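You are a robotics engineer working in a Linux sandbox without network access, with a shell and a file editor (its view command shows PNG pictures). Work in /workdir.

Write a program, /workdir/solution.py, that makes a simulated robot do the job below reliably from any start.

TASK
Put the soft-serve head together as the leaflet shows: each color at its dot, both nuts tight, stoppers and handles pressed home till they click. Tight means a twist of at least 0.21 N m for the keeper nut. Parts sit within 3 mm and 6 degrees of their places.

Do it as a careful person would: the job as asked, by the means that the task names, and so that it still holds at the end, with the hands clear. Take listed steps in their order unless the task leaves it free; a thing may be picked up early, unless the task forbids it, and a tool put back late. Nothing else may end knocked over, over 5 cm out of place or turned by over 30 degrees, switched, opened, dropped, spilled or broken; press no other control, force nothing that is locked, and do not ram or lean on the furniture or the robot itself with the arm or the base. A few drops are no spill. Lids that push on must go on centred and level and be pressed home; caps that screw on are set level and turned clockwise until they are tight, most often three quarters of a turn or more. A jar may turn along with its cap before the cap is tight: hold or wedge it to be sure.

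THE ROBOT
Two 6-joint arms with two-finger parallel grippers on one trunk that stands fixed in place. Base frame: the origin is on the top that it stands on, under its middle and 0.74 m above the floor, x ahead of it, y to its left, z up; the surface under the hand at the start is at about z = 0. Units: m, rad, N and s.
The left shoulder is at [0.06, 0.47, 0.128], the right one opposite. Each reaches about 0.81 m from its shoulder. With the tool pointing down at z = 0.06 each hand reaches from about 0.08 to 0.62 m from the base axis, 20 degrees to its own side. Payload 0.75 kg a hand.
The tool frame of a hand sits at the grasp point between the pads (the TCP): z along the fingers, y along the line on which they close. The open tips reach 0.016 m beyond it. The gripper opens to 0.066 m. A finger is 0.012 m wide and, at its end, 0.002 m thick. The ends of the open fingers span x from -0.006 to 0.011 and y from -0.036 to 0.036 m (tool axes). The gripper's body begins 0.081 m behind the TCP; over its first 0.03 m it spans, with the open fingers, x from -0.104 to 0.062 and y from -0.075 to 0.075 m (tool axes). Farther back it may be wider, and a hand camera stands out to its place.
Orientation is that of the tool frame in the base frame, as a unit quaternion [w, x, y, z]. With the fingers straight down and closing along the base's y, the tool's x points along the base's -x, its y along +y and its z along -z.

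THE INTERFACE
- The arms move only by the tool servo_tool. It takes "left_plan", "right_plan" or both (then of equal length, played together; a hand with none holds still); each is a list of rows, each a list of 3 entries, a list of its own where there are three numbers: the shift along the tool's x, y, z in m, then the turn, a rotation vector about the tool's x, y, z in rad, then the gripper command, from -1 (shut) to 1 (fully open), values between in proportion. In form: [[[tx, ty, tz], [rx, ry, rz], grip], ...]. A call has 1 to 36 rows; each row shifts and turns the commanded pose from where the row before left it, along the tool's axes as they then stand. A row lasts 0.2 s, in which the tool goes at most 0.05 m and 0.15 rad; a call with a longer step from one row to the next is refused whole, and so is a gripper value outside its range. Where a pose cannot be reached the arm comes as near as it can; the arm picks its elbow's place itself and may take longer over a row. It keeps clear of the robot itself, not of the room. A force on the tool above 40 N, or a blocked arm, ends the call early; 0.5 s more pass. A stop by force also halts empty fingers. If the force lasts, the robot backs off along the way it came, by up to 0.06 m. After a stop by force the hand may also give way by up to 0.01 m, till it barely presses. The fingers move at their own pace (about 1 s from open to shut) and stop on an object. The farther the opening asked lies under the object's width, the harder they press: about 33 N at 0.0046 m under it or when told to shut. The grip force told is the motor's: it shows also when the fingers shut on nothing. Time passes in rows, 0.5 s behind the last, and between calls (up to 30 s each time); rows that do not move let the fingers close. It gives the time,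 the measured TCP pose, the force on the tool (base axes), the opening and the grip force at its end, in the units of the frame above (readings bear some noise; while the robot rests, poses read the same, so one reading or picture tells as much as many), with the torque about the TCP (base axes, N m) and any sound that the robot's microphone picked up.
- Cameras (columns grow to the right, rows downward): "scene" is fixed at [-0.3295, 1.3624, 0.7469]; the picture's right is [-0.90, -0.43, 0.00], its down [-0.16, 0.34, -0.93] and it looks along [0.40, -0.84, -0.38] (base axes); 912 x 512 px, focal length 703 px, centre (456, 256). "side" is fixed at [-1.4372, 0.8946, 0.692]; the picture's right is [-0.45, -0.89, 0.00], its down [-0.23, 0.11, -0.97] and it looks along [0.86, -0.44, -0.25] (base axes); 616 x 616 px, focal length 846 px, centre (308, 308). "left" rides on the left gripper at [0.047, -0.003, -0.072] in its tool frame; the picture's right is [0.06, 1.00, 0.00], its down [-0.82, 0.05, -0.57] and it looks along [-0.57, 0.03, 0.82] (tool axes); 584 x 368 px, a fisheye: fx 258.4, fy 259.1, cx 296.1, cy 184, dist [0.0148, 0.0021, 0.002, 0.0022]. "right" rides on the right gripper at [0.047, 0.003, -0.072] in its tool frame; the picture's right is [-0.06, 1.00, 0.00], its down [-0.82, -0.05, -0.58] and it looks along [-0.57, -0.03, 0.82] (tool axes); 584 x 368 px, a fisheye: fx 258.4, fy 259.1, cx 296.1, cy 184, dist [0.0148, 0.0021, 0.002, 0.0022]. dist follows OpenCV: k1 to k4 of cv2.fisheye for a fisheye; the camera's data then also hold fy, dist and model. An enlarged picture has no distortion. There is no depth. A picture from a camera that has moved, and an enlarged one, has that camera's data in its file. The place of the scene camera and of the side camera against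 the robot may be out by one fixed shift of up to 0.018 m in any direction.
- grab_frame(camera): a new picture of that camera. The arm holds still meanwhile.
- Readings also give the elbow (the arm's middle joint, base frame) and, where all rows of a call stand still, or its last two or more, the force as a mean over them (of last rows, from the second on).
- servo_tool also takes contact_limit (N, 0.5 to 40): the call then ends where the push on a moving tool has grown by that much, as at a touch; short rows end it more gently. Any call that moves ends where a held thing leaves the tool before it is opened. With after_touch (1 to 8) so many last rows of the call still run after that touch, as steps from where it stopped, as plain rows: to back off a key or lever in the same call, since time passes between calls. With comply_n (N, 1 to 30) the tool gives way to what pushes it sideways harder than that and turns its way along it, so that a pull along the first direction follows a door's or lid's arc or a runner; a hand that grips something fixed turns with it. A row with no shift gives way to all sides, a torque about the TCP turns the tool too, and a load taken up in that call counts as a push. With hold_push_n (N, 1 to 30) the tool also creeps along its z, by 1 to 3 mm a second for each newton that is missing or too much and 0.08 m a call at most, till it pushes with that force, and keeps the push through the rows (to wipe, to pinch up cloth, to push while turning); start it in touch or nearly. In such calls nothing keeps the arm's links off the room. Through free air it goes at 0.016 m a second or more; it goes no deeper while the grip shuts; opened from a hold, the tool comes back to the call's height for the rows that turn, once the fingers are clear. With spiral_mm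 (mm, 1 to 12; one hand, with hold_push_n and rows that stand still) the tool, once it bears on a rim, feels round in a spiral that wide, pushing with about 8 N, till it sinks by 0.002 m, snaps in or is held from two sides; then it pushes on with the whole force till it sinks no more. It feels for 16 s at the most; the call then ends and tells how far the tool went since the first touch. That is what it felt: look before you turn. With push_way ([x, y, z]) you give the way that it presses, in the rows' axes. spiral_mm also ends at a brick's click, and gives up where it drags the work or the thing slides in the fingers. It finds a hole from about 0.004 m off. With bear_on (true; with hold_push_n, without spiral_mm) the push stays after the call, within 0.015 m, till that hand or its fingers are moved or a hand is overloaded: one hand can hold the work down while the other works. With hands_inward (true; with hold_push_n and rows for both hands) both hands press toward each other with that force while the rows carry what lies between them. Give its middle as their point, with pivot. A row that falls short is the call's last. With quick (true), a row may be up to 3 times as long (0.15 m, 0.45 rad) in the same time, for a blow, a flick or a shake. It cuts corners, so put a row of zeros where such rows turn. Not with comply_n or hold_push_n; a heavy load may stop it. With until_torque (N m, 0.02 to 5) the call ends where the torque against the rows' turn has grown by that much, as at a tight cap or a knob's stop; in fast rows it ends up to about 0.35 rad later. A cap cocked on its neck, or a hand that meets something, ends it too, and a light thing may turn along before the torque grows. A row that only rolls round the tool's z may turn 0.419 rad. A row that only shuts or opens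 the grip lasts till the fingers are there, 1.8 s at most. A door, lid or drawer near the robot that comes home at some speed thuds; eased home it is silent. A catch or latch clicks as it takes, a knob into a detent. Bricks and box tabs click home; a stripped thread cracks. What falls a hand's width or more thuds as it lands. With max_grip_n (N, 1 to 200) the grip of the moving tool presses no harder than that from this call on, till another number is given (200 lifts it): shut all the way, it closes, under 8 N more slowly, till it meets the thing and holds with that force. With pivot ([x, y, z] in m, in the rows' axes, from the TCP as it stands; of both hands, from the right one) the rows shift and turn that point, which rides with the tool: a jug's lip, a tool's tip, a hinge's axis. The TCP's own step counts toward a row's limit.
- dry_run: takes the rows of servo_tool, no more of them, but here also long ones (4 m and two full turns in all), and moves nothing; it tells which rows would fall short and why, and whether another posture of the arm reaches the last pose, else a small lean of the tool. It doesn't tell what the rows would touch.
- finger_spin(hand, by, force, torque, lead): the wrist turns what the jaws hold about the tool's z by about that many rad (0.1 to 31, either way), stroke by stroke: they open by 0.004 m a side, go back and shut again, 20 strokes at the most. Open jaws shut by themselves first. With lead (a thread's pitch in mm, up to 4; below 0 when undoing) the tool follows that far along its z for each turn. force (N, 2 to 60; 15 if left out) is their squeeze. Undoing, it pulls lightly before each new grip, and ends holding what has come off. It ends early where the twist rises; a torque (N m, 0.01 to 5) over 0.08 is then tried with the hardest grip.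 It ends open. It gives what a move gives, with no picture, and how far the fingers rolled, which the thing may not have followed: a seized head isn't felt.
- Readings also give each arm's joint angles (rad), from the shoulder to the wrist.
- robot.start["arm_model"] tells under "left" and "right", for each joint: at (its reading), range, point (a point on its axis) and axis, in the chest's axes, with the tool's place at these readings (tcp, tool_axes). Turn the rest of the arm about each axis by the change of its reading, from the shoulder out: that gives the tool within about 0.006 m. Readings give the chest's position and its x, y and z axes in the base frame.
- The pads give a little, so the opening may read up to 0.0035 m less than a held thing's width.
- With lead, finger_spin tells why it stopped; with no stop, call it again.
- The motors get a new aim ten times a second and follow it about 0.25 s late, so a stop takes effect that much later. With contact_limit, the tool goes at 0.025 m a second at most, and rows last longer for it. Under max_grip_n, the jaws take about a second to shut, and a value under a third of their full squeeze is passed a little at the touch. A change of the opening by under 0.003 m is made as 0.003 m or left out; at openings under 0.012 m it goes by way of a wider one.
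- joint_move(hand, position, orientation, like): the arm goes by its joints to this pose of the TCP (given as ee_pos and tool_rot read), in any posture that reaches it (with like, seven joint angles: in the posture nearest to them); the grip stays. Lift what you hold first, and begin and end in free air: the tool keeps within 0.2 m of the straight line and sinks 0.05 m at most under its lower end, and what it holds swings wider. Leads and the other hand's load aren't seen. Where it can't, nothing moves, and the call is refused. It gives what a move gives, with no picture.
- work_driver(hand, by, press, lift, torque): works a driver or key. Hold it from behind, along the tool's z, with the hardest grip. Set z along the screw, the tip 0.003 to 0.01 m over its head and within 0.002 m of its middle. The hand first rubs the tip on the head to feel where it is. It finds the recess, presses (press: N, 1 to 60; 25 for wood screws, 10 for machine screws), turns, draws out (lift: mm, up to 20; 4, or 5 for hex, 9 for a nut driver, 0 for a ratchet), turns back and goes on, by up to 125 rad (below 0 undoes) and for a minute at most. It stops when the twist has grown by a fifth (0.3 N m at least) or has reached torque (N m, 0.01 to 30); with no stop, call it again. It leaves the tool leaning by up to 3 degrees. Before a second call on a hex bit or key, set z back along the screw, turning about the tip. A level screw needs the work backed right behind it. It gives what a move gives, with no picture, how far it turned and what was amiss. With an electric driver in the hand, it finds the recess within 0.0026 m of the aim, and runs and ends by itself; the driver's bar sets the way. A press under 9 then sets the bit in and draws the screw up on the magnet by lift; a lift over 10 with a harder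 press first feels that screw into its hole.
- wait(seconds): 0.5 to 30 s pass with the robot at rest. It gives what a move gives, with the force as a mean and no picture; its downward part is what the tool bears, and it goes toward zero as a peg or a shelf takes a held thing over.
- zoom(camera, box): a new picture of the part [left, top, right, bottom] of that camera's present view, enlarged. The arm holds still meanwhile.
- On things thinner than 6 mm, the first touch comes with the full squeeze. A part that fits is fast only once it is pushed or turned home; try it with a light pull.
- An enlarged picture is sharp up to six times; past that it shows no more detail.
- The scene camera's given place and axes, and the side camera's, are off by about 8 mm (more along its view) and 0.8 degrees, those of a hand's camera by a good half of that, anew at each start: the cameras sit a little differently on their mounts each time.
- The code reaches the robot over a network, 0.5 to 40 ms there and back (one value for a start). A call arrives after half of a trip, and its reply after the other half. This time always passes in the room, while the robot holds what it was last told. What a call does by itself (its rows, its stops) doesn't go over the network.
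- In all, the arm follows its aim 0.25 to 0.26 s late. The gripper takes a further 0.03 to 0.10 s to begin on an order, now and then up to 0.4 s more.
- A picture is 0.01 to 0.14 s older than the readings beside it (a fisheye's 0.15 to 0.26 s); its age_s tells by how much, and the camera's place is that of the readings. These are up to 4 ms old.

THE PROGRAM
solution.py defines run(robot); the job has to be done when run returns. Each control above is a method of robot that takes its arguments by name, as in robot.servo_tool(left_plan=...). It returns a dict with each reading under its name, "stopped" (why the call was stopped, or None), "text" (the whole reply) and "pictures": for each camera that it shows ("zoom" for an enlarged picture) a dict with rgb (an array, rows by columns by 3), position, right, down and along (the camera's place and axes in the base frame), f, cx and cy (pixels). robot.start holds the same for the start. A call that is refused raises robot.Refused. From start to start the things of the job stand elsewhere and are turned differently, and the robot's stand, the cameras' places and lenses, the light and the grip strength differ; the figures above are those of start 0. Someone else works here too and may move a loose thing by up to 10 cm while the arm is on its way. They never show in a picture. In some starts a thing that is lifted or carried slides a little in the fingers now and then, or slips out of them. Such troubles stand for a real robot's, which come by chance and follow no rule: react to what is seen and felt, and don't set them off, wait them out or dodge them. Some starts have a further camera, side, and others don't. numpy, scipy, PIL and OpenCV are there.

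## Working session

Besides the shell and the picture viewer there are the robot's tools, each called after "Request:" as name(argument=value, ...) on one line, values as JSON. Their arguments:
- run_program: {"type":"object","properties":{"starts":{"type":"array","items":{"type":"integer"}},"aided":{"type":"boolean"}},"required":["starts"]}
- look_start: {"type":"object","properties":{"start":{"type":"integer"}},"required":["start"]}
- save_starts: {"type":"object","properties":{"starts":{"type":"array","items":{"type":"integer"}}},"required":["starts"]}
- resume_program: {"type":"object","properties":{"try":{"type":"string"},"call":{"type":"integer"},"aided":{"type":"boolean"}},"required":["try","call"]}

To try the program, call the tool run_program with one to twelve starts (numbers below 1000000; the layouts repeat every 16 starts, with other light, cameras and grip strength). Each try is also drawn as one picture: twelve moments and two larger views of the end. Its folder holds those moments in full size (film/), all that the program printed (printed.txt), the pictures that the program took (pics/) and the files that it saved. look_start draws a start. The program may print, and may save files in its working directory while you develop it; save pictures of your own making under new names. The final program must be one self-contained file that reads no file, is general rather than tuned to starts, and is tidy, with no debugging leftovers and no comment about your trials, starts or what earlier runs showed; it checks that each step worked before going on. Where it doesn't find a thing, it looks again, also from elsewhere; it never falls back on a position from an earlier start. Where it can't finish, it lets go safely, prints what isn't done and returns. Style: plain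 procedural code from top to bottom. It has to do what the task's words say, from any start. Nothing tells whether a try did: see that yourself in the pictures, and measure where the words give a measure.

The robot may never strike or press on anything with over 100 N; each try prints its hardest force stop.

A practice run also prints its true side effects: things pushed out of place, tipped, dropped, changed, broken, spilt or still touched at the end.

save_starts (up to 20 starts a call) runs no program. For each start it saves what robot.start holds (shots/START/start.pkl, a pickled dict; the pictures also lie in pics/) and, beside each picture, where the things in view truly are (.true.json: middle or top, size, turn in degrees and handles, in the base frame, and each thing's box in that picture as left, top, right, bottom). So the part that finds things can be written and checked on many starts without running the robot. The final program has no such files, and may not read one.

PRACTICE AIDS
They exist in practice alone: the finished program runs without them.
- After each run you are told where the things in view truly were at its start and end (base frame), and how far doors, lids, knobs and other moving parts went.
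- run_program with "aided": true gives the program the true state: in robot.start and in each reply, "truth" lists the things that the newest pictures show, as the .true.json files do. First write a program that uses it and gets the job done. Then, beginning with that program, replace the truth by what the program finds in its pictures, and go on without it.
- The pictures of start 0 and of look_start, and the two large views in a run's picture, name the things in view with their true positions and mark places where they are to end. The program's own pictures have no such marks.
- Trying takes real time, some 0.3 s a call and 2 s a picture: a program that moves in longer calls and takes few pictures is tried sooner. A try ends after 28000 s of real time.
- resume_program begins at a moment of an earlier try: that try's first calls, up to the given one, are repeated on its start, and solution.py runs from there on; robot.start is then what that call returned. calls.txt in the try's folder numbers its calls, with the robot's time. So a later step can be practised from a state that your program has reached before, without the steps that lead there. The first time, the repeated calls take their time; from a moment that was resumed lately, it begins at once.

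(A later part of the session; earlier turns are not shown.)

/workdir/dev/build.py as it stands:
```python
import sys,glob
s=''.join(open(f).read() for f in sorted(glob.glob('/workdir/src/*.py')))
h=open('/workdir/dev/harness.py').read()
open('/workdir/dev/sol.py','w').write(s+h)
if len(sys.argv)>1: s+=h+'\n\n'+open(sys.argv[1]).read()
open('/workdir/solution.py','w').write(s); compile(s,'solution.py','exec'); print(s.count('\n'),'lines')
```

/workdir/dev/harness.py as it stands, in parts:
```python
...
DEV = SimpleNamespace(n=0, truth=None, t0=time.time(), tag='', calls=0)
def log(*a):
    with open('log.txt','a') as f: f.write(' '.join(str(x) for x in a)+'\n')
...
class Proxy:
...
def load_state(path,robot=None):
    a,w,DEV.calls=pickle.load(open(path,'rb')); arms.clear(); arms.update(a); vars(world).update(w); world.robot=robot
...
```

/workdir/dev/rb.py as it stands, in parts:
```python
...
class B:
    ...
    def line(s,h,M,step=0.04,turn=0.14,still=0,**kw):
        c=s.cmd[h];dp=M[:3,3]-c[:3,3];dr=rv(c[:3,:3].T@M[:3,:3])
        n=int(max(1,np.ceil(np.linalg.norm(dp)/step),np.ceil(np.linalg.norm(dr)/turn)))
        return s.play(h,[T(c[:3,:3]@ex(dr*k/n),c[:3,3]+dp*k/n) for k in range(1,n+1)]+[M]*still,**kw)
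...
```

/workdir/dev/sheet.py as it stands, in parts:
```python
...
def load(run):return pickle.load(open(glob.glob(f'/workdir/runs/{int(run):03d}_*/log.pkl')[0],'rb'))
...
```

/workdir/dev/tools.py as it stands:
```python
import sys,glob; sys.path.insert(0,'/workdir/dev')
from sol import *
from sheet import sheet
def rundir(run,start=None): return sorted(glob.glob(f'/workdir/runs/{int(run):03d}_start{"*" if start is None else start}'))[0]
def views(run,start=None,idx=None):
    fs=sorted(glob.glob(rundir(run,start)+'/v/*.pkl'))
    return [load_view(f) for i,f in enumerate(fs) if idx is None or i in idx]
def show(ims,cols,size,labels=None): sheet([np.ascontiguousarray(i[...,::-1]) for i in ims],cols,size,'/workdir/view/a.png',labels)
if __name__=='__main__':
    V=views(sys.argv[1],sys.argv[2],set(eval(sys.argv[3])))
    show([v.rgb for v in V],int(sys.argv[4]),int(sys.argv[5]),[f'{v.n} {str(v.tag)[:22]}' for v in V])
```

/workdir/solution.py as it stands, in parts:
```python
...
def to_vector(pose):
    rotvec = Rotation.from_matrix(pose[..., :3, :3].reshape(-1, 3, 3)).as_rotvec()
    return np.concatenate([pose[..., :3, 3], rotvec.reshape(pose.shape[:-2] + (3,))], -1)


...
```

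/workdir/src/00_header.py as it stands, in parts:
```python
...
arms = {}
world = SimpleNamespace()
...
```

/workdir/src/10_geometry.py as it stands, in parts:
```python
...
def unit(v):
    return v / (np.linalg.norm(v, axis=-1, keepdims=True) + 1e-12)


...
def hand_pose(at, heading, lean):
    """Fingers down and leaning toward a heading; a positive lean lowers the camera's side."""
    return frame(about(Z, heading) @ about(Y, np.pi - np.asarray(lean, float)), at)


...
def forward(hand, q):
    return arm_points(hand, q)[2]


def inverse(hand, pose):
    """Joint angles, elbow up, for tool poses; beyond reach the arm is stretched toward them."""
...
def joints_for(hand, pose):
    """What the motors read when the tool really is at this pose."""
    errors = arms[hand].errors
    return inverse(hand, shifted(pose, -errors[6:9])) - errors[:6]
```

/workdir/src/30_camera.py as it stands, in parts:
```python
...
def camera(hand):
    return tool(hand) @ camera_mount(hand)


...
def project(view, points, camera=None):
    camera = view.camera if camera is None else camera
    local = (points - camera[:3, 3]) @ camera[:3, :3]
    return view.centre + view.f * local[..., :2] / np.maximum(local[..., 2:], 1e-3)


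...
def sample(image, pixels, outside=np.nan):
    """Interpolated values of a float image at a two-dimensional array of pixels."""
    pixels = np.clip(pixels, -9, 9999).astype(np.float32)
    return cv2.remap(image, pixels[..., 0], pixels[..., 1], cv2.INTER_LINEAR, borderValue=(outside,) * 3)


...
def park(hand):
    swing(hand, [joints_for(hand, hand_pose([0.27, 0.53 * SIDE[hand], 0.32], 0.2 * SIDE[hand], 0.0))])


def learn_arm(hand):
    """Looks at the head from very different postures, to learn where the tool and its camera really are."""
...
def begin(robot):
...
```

View /workdir/view/a.png

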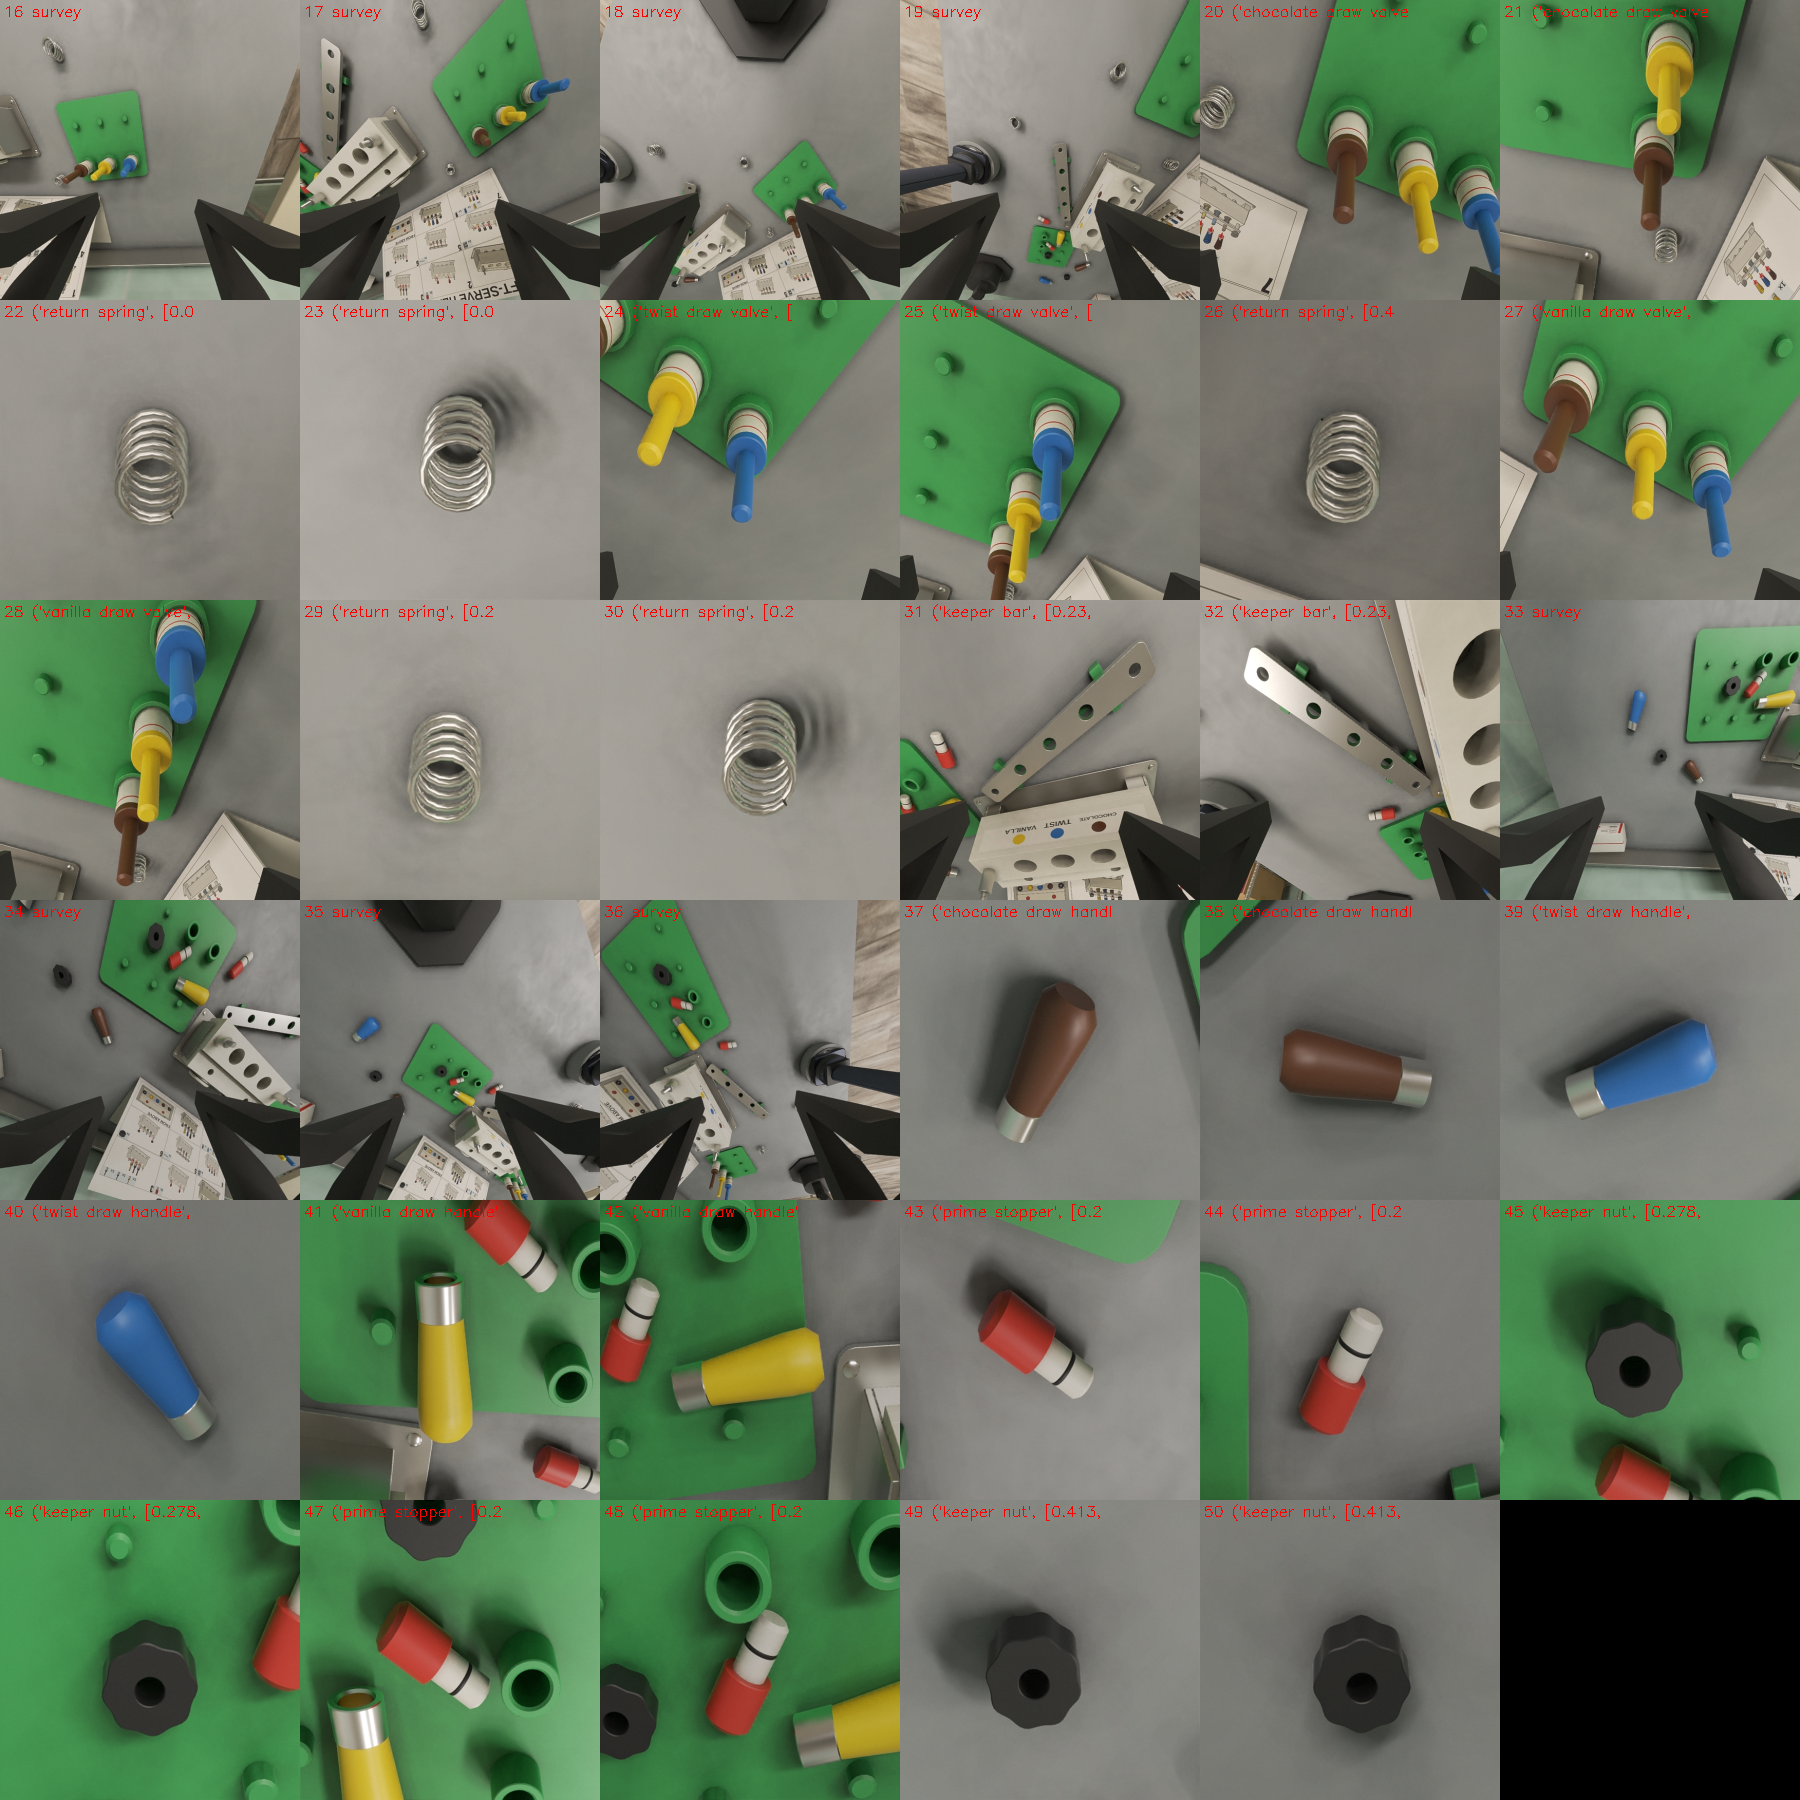

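```bash
cd /workdir; cat show_truth.py; cat > dev/layouts.py <<'E'
import glob,json,pickle,numpy as np
def layout(s):
    T={}
    for f in glob.glob(f'/workdir/shots/{s}/*.true.json')+glob.glob(f'/workdir/shots/{s}/pics/*.true.json'):
        d=json.load(open(f)); d=d if isinstance(d,list) else d.get('things',d)
        for t in d: T[(t['name'],tuple(t['centre']))]=t
    return [T[k] for k in sorted(T)]
if __name__=='__main__':
    for s in range(16):
        print(s,end=': ')
        for t in layout(s):
            n=t['name'].split(); n=n[0][0]+n[-1][:3] if 'draw' in t['name'] else n[-1][:3]
            if n in('res','boa','lea') or n[1:]=='val': continue
            c=t['centre']; print(f"{n}({c[0]*1000:.0f},{c[1]*1000:.0f},{c[2]*1000:.0f}|{t.get('tilt_deg',t.get('tilt',0)):.0f})",end=' ')
        print()
E
python3 dev/layouts.py; ls shots/0 | head -20; python3 -c "
import sys; sys.path.insert(0,'dev')
from layouts import *
print(layout(0)[1])"
```

```text
import json,glob,sys
for s in range(16):
    seen={}
    for f in sorted(glob.glob(f'shots/{s}/pics/*.true.json')):
        d=json.load(open(f))
        for t in d['things']:
            seen[(t['name'],tuple(t['centre']))]=t
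        extra={k:v for k,v in d.items() if k not in('things','time_s')}
        if extra: print(extra)
    print('== start',s)
    for k in sorted(seen):
        t=seen[k]
        ex={a:b for a,b in t.items() if a not in ('name','centre','size','yaw','tilt','foot_top_z','box')}
        print('  ',t['name'][:16].ljust(16),t['centre'],t['yaw'],t['tilt'], (t['size'] if s==0 else ''), ex or '')
0: chan(447,-299,12|87) bar(230,8,18|0) nut(278,-269,18|0) nut(413,-392,10|0) sto(212,-120,9|90) sto(271,-222,17|90) spr(74,112,15|0) spr(240,253,15|0) spr(466,158,15|0) than(331,-457,12|87) vhan(292,-173,20|87) 
1: chan(443,-242,20|87) bar(190,145,18|0) nut(216,-260,10|0) nut(342,-225,18|0) sto(234,-22,9|90) sto(244,-189,9|90) spr(112,265,15|0) spr(179,292,15|0) spr(448,66,15|0) than(521,-280,12|87) vhan(389,-54,12|87) 
2: chan(332,-225,42|0) bar(175,29,18|0) nut(115,-229,10|0) nut(342,-378,10|0) sto(85,-91,9|90) sto(152,-132,9|90) spr(153,201,15|0) spr(165,247,15|0) spr(215,447,15|0) than(239,-404,12|87) vhan(291,-192,20|87) 
3: chan(376,-310,20|87) bar(184,40,18|0) nut(128,-212,10|0) nut(258,-302,10|0) sto(210,-203,9|90) sto(220,-137,9|90) spr(249,70,15|0) spr(282,-72,17|15) spr(289,412,15|0) than(427,-402,19|85) vhan(362,-176,12|87) 
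4: chan(468,-123,12|87) bar(211,41,18|0) nut(226,-383,18|0) nut(227,-331,18|0) sto(191,-238,17|90) sto(240,-113,9|90) spr(305,427,15|0) spr(421,175,15|0) spr(462,-37,15|0) than(294,-310,20|87) vhan(274,-229,20|87) 
5: chan(398,-231,20|87) bar(182,69,18|0) nut(87,-264,10|0) nut(350,-274,18|0) sto(304,-227,17|90) sto(367,-59,9|90) spr(110,296,15|0) spr(272,138,15|0) spr(331,557,15|0) than(387,-327,16|97) vhan(402,-138,20|87) 
6: chan(363,-185,42|0) bar(145,-5,18|0) nut(53,-171,10|0) nut(407,-355,10|0) sto(119,-178,9|90) sto(184,-220,9|90) spr(234,-29,17|18) spr(247,244,11|90) spr(405,203,15|0) than(362,-245,42|0) vhan(363,-125,42|0) 
7: chan(472,-211,12|87) bar(185,-22,18|0) nut(244,-388,18|0) nut(300,-358,18|0) sto(290,-152,9|90) sto(308,-266,17|90) spr(188,256,23|0) spr(211,122,15|0) spr(391,188,15|0) than(327,-415,16|96) vhan(400,-216,19|85) 
8: chan(350,-370,20|87) bar(170,-70,18|0) nut(30,-257,10|0) nut(130,-277,14|90) sto(90,-165,9|90) sto(177,-237,9|90) spr(67,-102,15|0) spr(214,31,11|90) spr(342,110,15|0) than(382,-432,20|87) vhan(299,-197,14|91) 
9: chan(339,-352,20|87) bar(194,-95,18|0) nut(124,-310,10|0) nut(274,-326,18|0) sto(233,-269,9|90) sto(277,-184,9|90) spr(286,140,23|0) spr(422,345,15|0) spr(497,264,15|0) than(430,-395,20|87) vhan(446,-301,19|85) 
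10: chan(383,-330,15|96) bar(138,-47,18|0) nut(266,-371,18|0) nut(281,-496,13|31) sto(167,-287,9|90) sto(232,-318,17|90) spr(211,-61,11|90) spr(233,220,23|0) spr(390,137,15|0) than(319,-425,20|87) vhan(281,-250,18|102) 
11: chan(409,-161,12|87) bar(158,-15,18|0) nut(242,-398,18|0) nut(267,-340,18|0) sto(221,-240,17|90) sto(266,-156,9|90) spr(162,272,11|90) spr(267,163,11|90) spr(421,47,15|0) than(414,-360,12|87) vhan(347,-149,12|87) 
12: chan(435,-388,17|100) bar(246,-38,18|0) nut(265,-449,18|0) nut(355,-375,18|0) sto(247,-282,12|100) sto(279,-328,17|90) spr(155,39,15|0) spr(241,113,15|0) spr(362,278,11|90) than(502,-510,12|87) vhan(446,-263,12|87) 
13: chan(440,-220,19|85) bar(189,63,18|0) nut(220,-127,10|0) nut(381,-262,18|0) sto(284,-135,17|90) sto(312,-199,29|0) spr(176,224,15|0) spr(270,174,11|90) spr(328,454,11|90) than(443,-363,12|87) vhan(414,-119,17|77) 
14: chan(410,-327,20|87) bar(202,-4,18|0) nut(155,-305,10|0) nut(310,-299,18|0) sto(89,-136,9|90) sto(197,-168,9|90) spr(96,109,15|0) spr(190,310,15|0) spr(458,192,15|0) than(365,-389,19|85) vhan(323,-143,13|91) 
15: chan(563,-228,12|87) bar(233,5,18|0) nut(362,-458,10|0) nut(400,-395,10|0) sto(304,-236,29|0) sto(346,-174,17|90) spr(175,112,15|0) spr(182,280,11|90) spr(190,406,15|0) than(406,-301,42|0) vhan(487,-213,12|87) 
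pics
start.pkl
{'name': 'chocolate draw handle', 'centre': [0.447, -0.299, 0.012], 'size': [0.026, 0.026, 0.067], 'yaw': -32.0, 'tilt': 87, 'foot_top_z': [-0.006, 0.029], 'box': [78, 140, 107, 166]}
```

```bash
cd /workdir; cat dev/sheet.py; cat > dev/prof.py <<'E'
from tools import *
def rect(v,c,axis,hw,lo,hi,px=8000):
    side=unit(np.cross(axis,c-v.camera[:3,3]))
    a,b=np.meshgrid(np.arange(-hw,hw,1/px),np.arange(hi,lo,-1/px))
    im=sample(v.rgb.astype(np.float32),project(v,c+a[...,None]*side+b[...,None]*axis),0).astype(np.uint8)
    for z in np.arange(np.ceil(lo*200)/200,hi,.005):
        r=int((hi-z)*px); cv2.line(im,(0,r),(20 if round(z*1000)%10==0 else 10,r),(255,0,0),1)
        if round(z*1000)%10==0: cv2.putText(im,f'{z*1000:.0f}',(22,r+4),0,.4,(255,0,0),1)
    for x in np.arange(-np.floor(hw*200)/200,hw,.005):
        r=int((x+hw)*px); cv2.line(im,(r,0),(r,20 if round(x*1000)%10==0 else 10),(255,0,0),1)
    cv2.line(im,(int(hw*px),0),(int(hw*px),len(im)),(0,255,255),1)
    return im
if __name__=='__main__':
    out=[]
    for s in (0,1,2,3,13,15):
        for v in views(8,s):
            if isinstance(v.tag,tuple) and 'twist draw valve' in v.tag[0]:
                c=np.array(v.tag[1]); el=np.degrees(np.arccos(unit(v.camera[:3,3]-c)[2]))
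                c[2]=0.008; out.append((el,rect(v,c,Z,.02,-.005,.135)))
    out.sort(key=lambda o:-o[0]); print([round(o[0]) for o in out])
    cv2.imwrite('/workdir/view/a.png',np.hstack([o[1] for o in out[:5]])[...,::-1])
E
cd dev && python3 prof.py
```

```text
import sys,pickle,cv2,numpy as np,glob
def sheet(ims,cols,size,out,labels=None):
    o=[]
    for i,im in enumerate(ims):
        k=size/max(im.shape[:2]);im=cv2.resize(im,None,fx=k,fy=k,interpolation=cv2.INTER_AREA)
        c=np.zeros((size,size,3),np.uint8);c[:im.shape[0],:im.shape[1]]=im[:size,:size]
        cv2.putText(c,str(labels[i] if labels else i),(3,16),0,0.5,(0,0,255),1);o.append(c)
    while len(o)%cols:o.append(o[0]*0)
    cv2.imwrite(out,np.vstack([np.hstack(o[i:i+cols]) for i in range(0,len(o),cols)]))
def load(run):return pickle.load(open(glob.glob(f'/workdir/runs/{int(run):03d}_*/log.pkl')[0],'rb'))
if __name__=='__main__':
    L=load(sys.argv[1]);idx=list(eval(sys.argv[2]));idx=[i for i in idx if i<len(L)]
    sheet([L[i]['rgb'][...,::-1] for i in idx],int(sys.argv[3]),int(sys.argv[4]),'/workdir/view/a.png',[f"{i} {L[i]['tag']}" for i in idx])
[27, 27, 27, 26, 26, 26, 26, 25, 25, 25, 25, 24]
```

View /workdir/view/a.png

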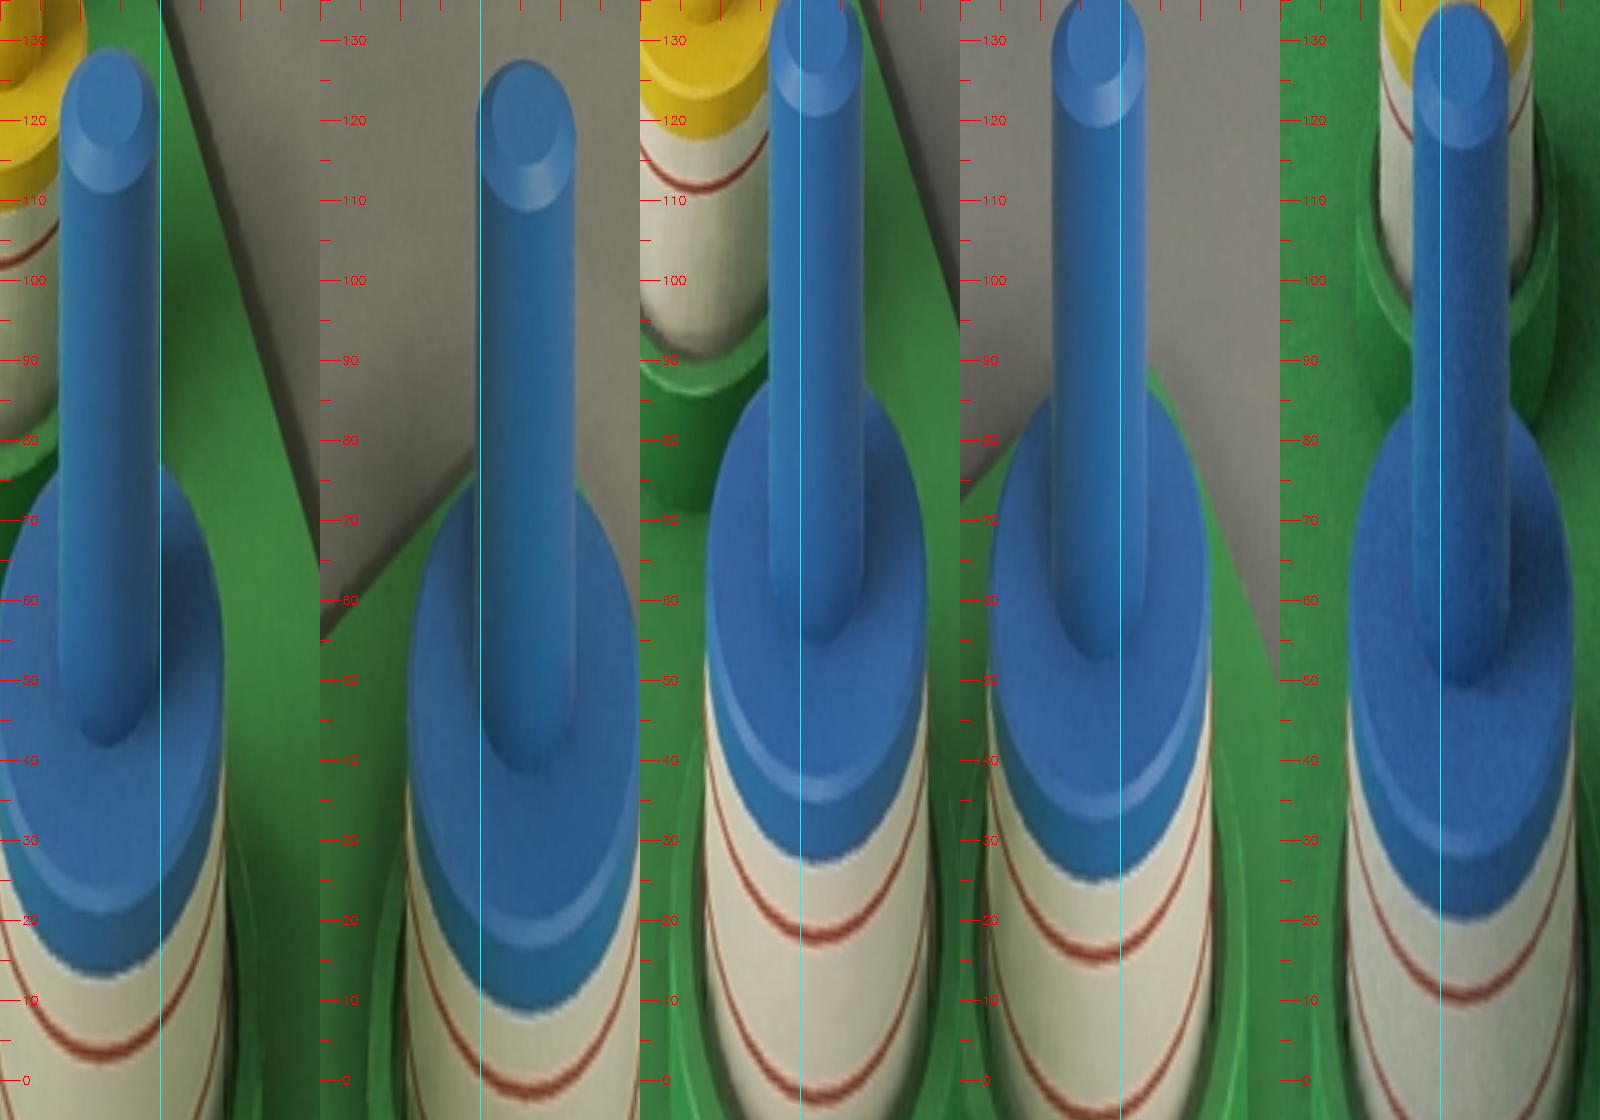

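```bash
cd /workdir; head -c 1500 runs/008_start6/log.txt; echo; sed -n 1,30p runs/008_start6/calls.txt | cut -c1-220; cd dev; python3 - <<'E'
from tools import *
import pickle
st=pickle.load(open('/workdir/shots/0/start.pkl','rb'))
for j in st['arm_model']['right']['joints'] if isinstance(st['arm_model']['right'],dict) and 'joints' in st['arm_model']['right'] else [st['arm_model']['right']]: print(j)
load_state(rundir(8,6)+'/state.pkl')
for v in views(8,6,range(0,9)): print(v.hand,v.q)
print(joints_for('right',hand_pose([0.27,-0.53,0.32],-0.2,0.0)))
E
```

```text
1 2.4 s servo_tool
2 5.1 s servo_tool
3 5.2 s zoom
4 8.9 s servo_tool
5 8.9 s zoom
6 11.6 s servo_tool
7 11.6 s zoom
8 16.2 s servo_tool
9 16.3 s zoom
10 18.8 s servo_tool
11 18.8 s zoom
12 20.8 s servo_tool
13 20.9 s zoom
14 25.3 s servo_tool
15 25.3 s zoom
16 28.5 s servo_tool
17 28.5 s zoom
18 33.9 s servo_tool
19 37.0 s servo_tool
20 37.0 s zoom
21 41.0 s servo_tool
22 41.0 s zoom
23 43.8 s servo_tool
24 43.8 s zoom
25 48.4 s servo_tool
26 48.5 s zoom
27 50.9 s servo_tool
28 50.9 s zoom
29 53.0 s servo_tool
30 53.0 s zoom
{'at': [1.05488, 0.28868, 0.0, 0.98821, 0.00017, 1.87955, 1.05016], 'range': [[-3.05433, 3.05433], [-1.81514, 1.22173], [0.0, 0.0], [0.03491, 3.10669], [-3.05433, 3.05433], [-1.8326, 2.19911], [-3.05433, 3.05433]], 'point': [[0.06, -0.47, -0.048], [0.06, -0.47, 0.0], [0.06, -0.47, 0.0], [0.1303, -0.3461, 0.2707], [0.2247, -0.1796, 0.3286], [0.272, -0.0963, 0.3576], [0.2712, -0.0977, 0.2529]], 'axis': [[0.0, 0.0, 1.0], [-0.8698, 0.4934, 0.0], [0.0, 0.0, 0.0], [-0.8698, 0.4934, 0.0], [0.4722, 0.8325, 0.2898], [-0.8698, 0.4933, 0.0001], [-0.0074, -0.0128, -0.9999]], 'slides': [False, False, False, False, False, False, False], 'tcp': [0.2705, -0.0989, 0.1579], 'tool_axes': [[-1.0, -0.004, 0.0067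], [-0.004, 0.9999, -0.0128], [-0.0066, -0.0128, -0.9999]]}
right [ 1.0367  0.5597  0.3473 -0.0009  2.0617  0.0963]
right [ 1.2751  0.7144  0.3397 -0.2708  2.0729  1.7101]
right [ 1.1421  0.7471  0.3198 -0.0438  2.0782  2.502 ]
right [0.8453 0.8134 0.3333 0.4926 2.0925 0.2326]
right [ 1.1574  0.8079  0.3456 -0.0244  1.8494 -0.1315]
right [ 1.4882  0.8115  0.3515 -0.6088  1.8856 -0.0616]
right [ 1.1774  0.7697  0.3127 -0.052   1.9737 -2.4246]
right [ 0.7844  0.734   0.3363  0.5457  2.0937 -1.552 ]
left [-1.0813 -0.4544  1.8338  0.0111  1.1691 -0.0186]
[-0.263  -0.4136  1.6734 -0.0443  1.8926 -0.005 ]head: cannot open 'runs/008_start6/log.txt' for reading: No such file or directory
```

```bash
cd /workdir; cat > exp/diag.py <<'E'
_note=note
def note(r):
    _note(r)
    for h,a in arms.items():
        if hasattr(a,'command') and h==DEV.tag:
            j=np.array(r[h+'_joint angles'])[[0,1,3,4,5,6]]*([1]*6 if h=='right' else [-1,1,1,-1,1,-1])
            log(h,'read',j,'ik',a.q-j,'fk',(forward(h,j)[:3,3]-a.read[:3,3])*1000,a.force,r['stopped'])
    return r
_play=play
def play(hand,poses,**o):
    ok=_play(hand,poses,**o); log('      cmd',inverse(hand,poses[-1]),len(poses)); return ok
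def run(robot):
    begin(Proxy(robot))
    park('left'); 
    DEV.tag='right'; learn_arm('right'); log(arms['right'].errors); park('right')
    log(world.reply['text'])
E
python3 dev/build.py exp/diag.py
```

```text
509 lines
```

Request:
run_program(starts=[6])

```text
start 6: the program ran to its end; ended at 33 s after 18 calls; force stops 0; side effects: none; picture: runs/009_start6/film.png
truly, at the start (base frame, m): chocolate draw valve middle [0.353, 0.301, 0.072], turned -90.0 degrees; return spring middle [0.405, 0.203, 0.015], turned 152.0 degrees; twist draw valve middle [0.352, 0.413, 0.072], turned -90.0 degrees; return spring middle [0.247, 0.244, 0.011], turned -175.0 degrees; vanilla draw valve middle [0.352, 0.357, 0.072], turned -90.0 degrees; return spring middle [0.234, -0.029, 0.017], turned -83.0 degrees; keeper bar middle [0.145, -0.005, 0.018], turned -118.0 degrees; chocolate draw handle middle [0.363, -0.185, 0.042], turned -90.0 degrees; twist draw handle middle [0.362, -0.245, 0.042], turned -90.0 degrees; vanilla draw handle middle [0.363, -0.125, 0.042], turned -90.0 degrees; prime stopper middle [0.184, -0.22, 0.009], turned 155.0 degrees; keeper nut middle [0.053, -0.171, 0.01], turned -100.0 degrees; prime stopper middle [0.119, -0.178, 0.009], turned 148.0 degrees; keeper nut middle [0.407, -0.355, 0.01], turned 158.0 degrees; bar rest middle [0.145, -0.005, 0.007], turned -118.0 degrees; handle board middle [0.321, -0.185, 0.015], turned -90.0 degrees
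truly, at the end (base frame, m): chocolate draw valve middle [0.353, 0.301, 0.072], turned -90.0 degrees; return spring middle [0.405, 0.203, 0.015], turned 152.0 degrees; twist draw valve middle [0.352, 0.413, 0.072], turned -90.0 degrees; return spring middle [0.247, 0.244, 0.011], turned -175.0 degrees; vanilla draw valve middle [0.352, 0.357, 0.072], turned -90.0 degrees; return spring middle [0.234, -0.029, 0.017], turned -83.0 degrees; keeper bar middle [0.145, -0.005, 0.018], turned -118.0 degrees; chocolate draw handle middle [0.363, -0.185, 0.042], turned -90.0 degrees; twist draw handle middle [0.362, -0.245, 0.042], turned -90.0 degrees; vanilla draw handle middle [0.363, -0.125, 0.042], turned -90.0 degrees; prime stopper middle [0.184, -0.22, 0.009], turned 155.0 degrees; keeper nut middle [0.053, -0.171, 0.01], turned -100.0 degrees; prime stopper middle [0.119, -0.178, 0.009], turned 148.0 degrees; keeper nut middle [0.407, -0.355, 0.01], turned 158.0 degrees; valve board middle [0.31, 0.357, 0.014], turned -90.0 degrees
```

```bash
cd /workdir; cat runs/009_start6/log.txt | cut -c1-260
```

```text
      cmd [ 0.2783 -0.4159  1.6708 -0.      1.8868  0.0783] 9
right read [ 1.031 -0.136  1.543  0.002  1.141  0.002] ik [-0.0006 -0.0004 -0.0001 -0.0002  0.0009 -0.0011] fk [-0.1588  0.3237 -0.1182] [1.23 2.88 1.96] None
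      cmd [ 1.0289 -0.1364  1.5386 -0.      1.1394  0.    ] 11
right read [ 1.279  0.312  1.1   -0.278  1.388  1.85 ] ik [ 0.0003  0.0011 -0.0018 -0.001   0.002   0.0013] fk [-0.0746  0.0012 -0.0438] [-1.54 -4.6  -2.76] None
      cmd [ 1.2761  0.3189  1.0917 -0.2793  1.3881  1.8475] 14
right read [ 1.138  0.312  1.143 -0.037  1.349  2.517] ik [-0.0008  0.0001 -0.0002  0.0006  0.0004  0.0005] fk [-0.2503  0.1692  0.0003] [1.26 2.69 1.56] None
      cmd [ 1.1368  0.3099  1.1465 -0.0338  1.3471  2.52  ] 9
right read [ 0.817  0.307  1.342  0.593  1.203 -0.133] ik [ 0.0003  0.0004  0.0012  0.0012 -0.001  -0.0003] fk [ 0.1979 -0.19    0.4709] [3.88 4.11 1.1 ] None
      cmd [ 0.8154  0.2903  1.349   0.5986  1.1974 -0.141 ] 19
right read [ 1.169  0.515  0.831 -0.051  1.508 -0.133] ik [ 0.0016  0.0005  0.0008 -0.0001 -0.0014  0.0012] fk [ 0.7017 -0.5441  0.4822] [-2.55 -5.4  -2.85] None
      cmd [ 1.1687  0.5244  0.8229 -0.0506  1.5066 -0.1326] 8
right read [ 1.51   0.307  1.34  -0.689  1.21   0.255] ik [-0.0005 -0.0003  0.0024 -0.0024 -0.0016  0.0016] fk [-0.4955  0.2147  0.367 ] [-0.13  5.25  1.33] None
      cmd [ 1.5061  0.2912  1.3485 -0.6933  1.1973  0.2562] 7
right read [ 1.185  0.246  1.264 -0.065  1.265 -2.414] ik [-0.0009  0.0005 -0.0028  0.0016  0.0017  0.0004] fk [-0.2084 -0.1244 -0.6379] [-0.15  0.12 -2.21] None
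      cmd [ 1.1794  0.2348  1.2499 -0.0553  1.2687 -2.4192] 19
right read [ 0.716 -0.18   1.955  0.806  0.904 -2.087] ik [ 0.0003 -0.0013  0.0005  0.0018 -0.0031 -0.001 ] fk [-0.1886 -0.2351 -0.6674] [2.68 2.18 0.91] None
      cmd [ 0.7166 -0.1862  1.9569  0.8099  0.8964 -2.081 ] 13
[-0.     -0.005   0.002   0.0475 -0.008  -0.0608  0.      0.     -0.0006  0.0007 -0.0047 -0.0053 -0.0062 -0.0003 -0.0022]
right read [-0.307 -0.4    1.682 -0.026  1.89  -0.047] ik [ 0.001  -0.0004  0.001  -0.0009 -0.001   0.0017] fk [-0.0429 -0.0349  0.1981] [ 0.3  0.6 -1.9] None
      cmd [-0.2783 -0.4103  1.6662 -0.0475  1.8968 -0.0175] 21
time_s: 33.4
left_ee_pos: [0.2686, 0.531, 0.317]
left_tool_rot: [-0.002, -0.101, 0.995, -0.007]
left_contact_force: [1.4, 0.7, 0.7]
left_wrist_torque: [-0.01, 0.06, -0.01]
left_width: 0.066
left_gripper_force: 0.1
left_joint angles: [-0.297, -0.419, 0.0, 1.682, 0.014, 1.885, -0.091]
left_elbow: [-0.004, 0.45, 0.4259]
right_ee_pos: [0.2678, -0.541, 0.3132]
right_tool_rot: [-0.017, 0.134, 0.991, -0.01]
right_contact_force: [0.3, 0.6, -1.9]
right_wrist_torque: [-0.04, -0.12, 0.01]
right_width: 0.066
right_gripper_force: 0.1
right_joint angles: [-0.307, -0.4, 0.0, 1.682, -0.026, 1.89, -0.047]
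right_elbow: [0.001, -0.451, 0.4281]
right joints allow a turn about the tool's z of: [2.967, -2.967]
chest position: [0.0, -0.0001, 0.128]
chest axes: [[1.0, 0.0, 0.0], [0.0, 1.0, 0.0], [0.0, 0.0, 1.0]]
```

```bash
cd /workdir/dev; ls -la ../runs/008_start6 ../runs/008_start6/v | head -24; python3 - <<'E'
from tools import *
for s in (0,5,6):
  for v in views(8,s,(0,1,7,8)): print(s,v.hand,v.q,v.camera[:3,3],v.tag)
E
grep -v zoom ../runs/008_start6/calls.txt | head -3; head -c 1200 ../runs/008_start6/printed.txt
```

```text
../runs/008_start6:
total 2420
drwxr-xr-x  5 agent agent    4096 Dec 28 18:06 .
drwxr-xr-x 23 agent agent    4096 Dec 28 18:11 ..
-rw-r--r--  1 agent agent    2025 Jan  1  1970 calls.txt
drwxr-xr-x  2 agent agent    4096 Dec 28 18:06 film
-rw-r--r--  1 agent agent 1117863 Jan  1  1970 film.png
drwxr-xr-x  2 agent agent    4096 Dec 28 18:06 pics
-rw-r--r--  1 agent agent    5708 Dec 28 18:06 printed.txt
-rw-r--r--  1 agent agent   23365 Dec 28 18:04 solution.py
-rw-r--r--  1 agent agent 1300737 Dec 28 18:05 state.pkl
drwxr-xr-x  2 agent agent    4096 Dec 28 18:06 v

../runs/008_start6/v:
total 6816
drwxr-xr-x 2 agent agent   4096 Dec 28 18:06 .
drwxr-xr-x 5 agent agent   4096 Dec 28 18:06 ..
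-rw-r--r-- 1 agent agent 160602 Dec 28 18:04 0000.pkl
-rw-r--r-- 1 agent agent 155691 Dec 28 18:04 0001.pkl
-rw-r--r-- 1 agent agent 150221 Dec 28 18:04 0002.pkl
-rw-r--r-- 1 agent agent 159437 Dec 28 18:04 0003.pkl
-rw-r--r-- 1 agent agent 160273 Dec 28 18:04 0004.pkl
-rw-r--r-- 1 agent agent 159629 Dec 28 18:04 0005.pkl
-rw-r--r-- 1 agent agent 154331 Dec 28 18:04 0006.pkl
0 right [ 1.0347 -0.122   1.53   -0.0032  1.1482  0.0059] [ 0.2359 -0.1687  0.3489] cal
0 right [ 1.1801  0.1943  1.279  -0.2884  1.3412  1.878 ] [ 0.2319 -0.0276  0.3225] cal
0 right [ 0.5318 -0.2444  2.0194  0.8912  0.9528 -2.215 ] [ 0.3444 -0.257   0.2693] cal
0 left [-1.0203 -0.2018  1.6066  0.0007  1.1359 -0.006 ] [0.23   0.1888 0.3516] cal
5 right [ 1.0347 -0.1406  1.551  -0.0136  1.1446  0.0073] [ 0.2345 -0.173   0.3481] cal
5 right [ 1.2189  0.6778  0.5081 -0.243   1.5915  1.7826] [0.2476 0.0709 0.3129] cal
5 right [ 0.7359  0.0174  1.748   0.8142  0.8459 -2.0304] [ 0.3751 -0.162   0.2591] cal
5 left [-0.9143 -0.4582  1.8305  0.0073  1.1721 -0.0103] [0.2087 0.271  0.3505] cal
6 right [ 1.0367  0.5597  0.3473 -0.0009  2.0617  0.0963] [ 0.2687 -0.1025  0.4018] cal
6 right [ 1.2751  0.7144  0.3397 -0.2708  2.0729  1.7101] [0.1959 0.0314 0.3313] cal
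6 right [ 0.7844  0.734   0.3363  0.5457  2.0937 -1.552 ] [ 0.4091 -0.0985  0.3205] cal
6 left [-1.0813 -0.4544  1.8338  0.0111  1.1691 -0.0186] [0.1745 0.2501 0.3472] cal
1 2.4 s servo_tool
2 5.1 s servo_tool
4 8.9 s servo_tool
right True 8
   [call 10 t=33.9] stopped in row 21 (right hand): the arm was blocked; the commanded pose is now the measured one :: stops so far: 1 | stopped in row 21 (right hand): the arm was blocked; the commanded pose is now the measured one
   [call 11 t=37.0] None :: stops so far: 1
   [call 12 t=41.0] None :: stops so far: 1
   [call 13 t=43.8] None :: stops so far: 1
   [call 14 t=48.4] None :: stops so far: 1
   [call 15 t=50.9] None :: stops so far: 1
   [call 16 t=53.0] None :: stops so far: 1
   [call 17 t=57.4] None :: stops so far: 1
   [call 18 t=60.7] None :: stops so far: 1
left True 16
   [call 19 t=63.5] None :: stops so far: 1
head [ 0.2781  0.0515  0.      0.      0.     -0.0031]
   [call 20 t=65.5] None :: stops so far: 1
   [call 21 t=67.7] None :: stops so far: 1
   [call 22 t=69.7] None :: stops so far: 1
   [call 23 t=71.6] None :: stops so far: 1
   [call 24 t=75.2] None :: stops so far: 1
   [call 25 t=79.0] None :: stops so far: 1
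   [call 26 t=82.6] None :: stops so far: 1
   [call 27 t=86.4] None :: stops so far: 1
   [call 28 t=91.0] None :: stops so far: 1
   [call 29 t=94.8] None :: stops so far: 1
   [call 30 t=97.8] None :: stops so far: 1
   [ca
```

```bash
cd /workdir; ls runs/008_start6/film runs/008_start6/pics | head -40 | tr '\n' ' '; diff <(sed -n 1,460p runs/008_start6/solution.py) <(sed -n 1,460p runs/009_start6/solution.py) | head -30; head -20 runs/009_start6/calls.txt | tr '\n' ';'; cd dev; python3 - <<'E'
from tools import *
for v in views(8,6,range(8)): 
    w=views(9,6,[v.n])[0]
    a,b=forward('right',v.q),forward('right',w.q)
    print(to_vector(a@inv(b)),to_vector(inv(b)@a))
E
```

```text
runs/008_start6/film: 00_0s.png 01_12s.png 02_25s.png 03_34s.png 04_48s.png 05_64s.png 06_75s.png 07_91s.png 08_106s.png 09_113s.png 10_126s.png 11_134s.png  runs/008_start6/pics: 000_left.json 000_left.png 000_right.json 000_right.png 000_scene.json 000_scene.png 000_side.json 000_side.png 004_zoom.json 004_zoom.png 006_zoom.json 006_zoom.png 009_zoom.json 009_zoom.png 011_zoom.json 011_zoom.png 014_zoom.json 014_zoom.png 016_zoom.json 016_zoom.png 019_zoom.json 019_zoom.png 021_zoom.json 021_zoom.png 025_zoom.json 1 2.4 s servo_tool;2 5.1 s servo_tool;3 5.2 s zoom;4 8.9 s servo_tool;5 8.9 s zoom;6 11.7 s servo_tool;7 11.7 s zoom;8 16.3 s servo_tool;9 16.4 s zoom;10 18.9 s servo_tool;11 18.9 s zoom;12 20.9 s servo_tool;13 20.9 s zoom;14 25.3 s servo_tool;15 25.4 s zoom;16 28.6 s servo_tool;17 28.6 s zoom;18 33.4 s servo_tool;[-0.0402 -0.0267  0.0756 -0.3438  0.2438 -0.0835] [-0.0575  0.0026  0.0124  0.0207  0.42    0.088 ]
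[-0.0425 -0.0703  0.0579 -0.3104  0.1403 -0.0389] [ 0.0009 -0.006  -0.0113  0.3369 -0.0485 -0.0414]
[-0.0345 -0.0671  0.0618 -0.3099  0.1421 -0.0092] [ 0.0014 -0.0009 -0.0118  0.1981 -0.2776 -0.0038]
[-0.0271 -0.1298  0.1051 -0.4238  0.1981  0.1339] [-0.0033  0.0048 -0.0231  0.1388  0.4592  0.0818]
[-0.0136 -0.0131  0.0117 -0.1251  0.0856 -0.0174] [-0.005  -0.0015  0.0212 -0.0438  0.145   0.0176]
[-0.0255  0.0156  0.0524 -0.2385  0.1099 -0.1533] [-0.0356 -0.0057 -0.0046 -0.0404  0.3014 -0.0034]
[-0.0149 -0.0183  0.0445 -0.2529  0.1242 -0.0315] [ 0.0245 -0.02    0.0051 -0.1788 -0.2192  0.0194]
[-0.003  -0.1511  0.1153 -0.5414  0.2704  0.3088] [ 0.0005 -0.0904  0.0259 -0.6784  0.0367 -0.0007]
```

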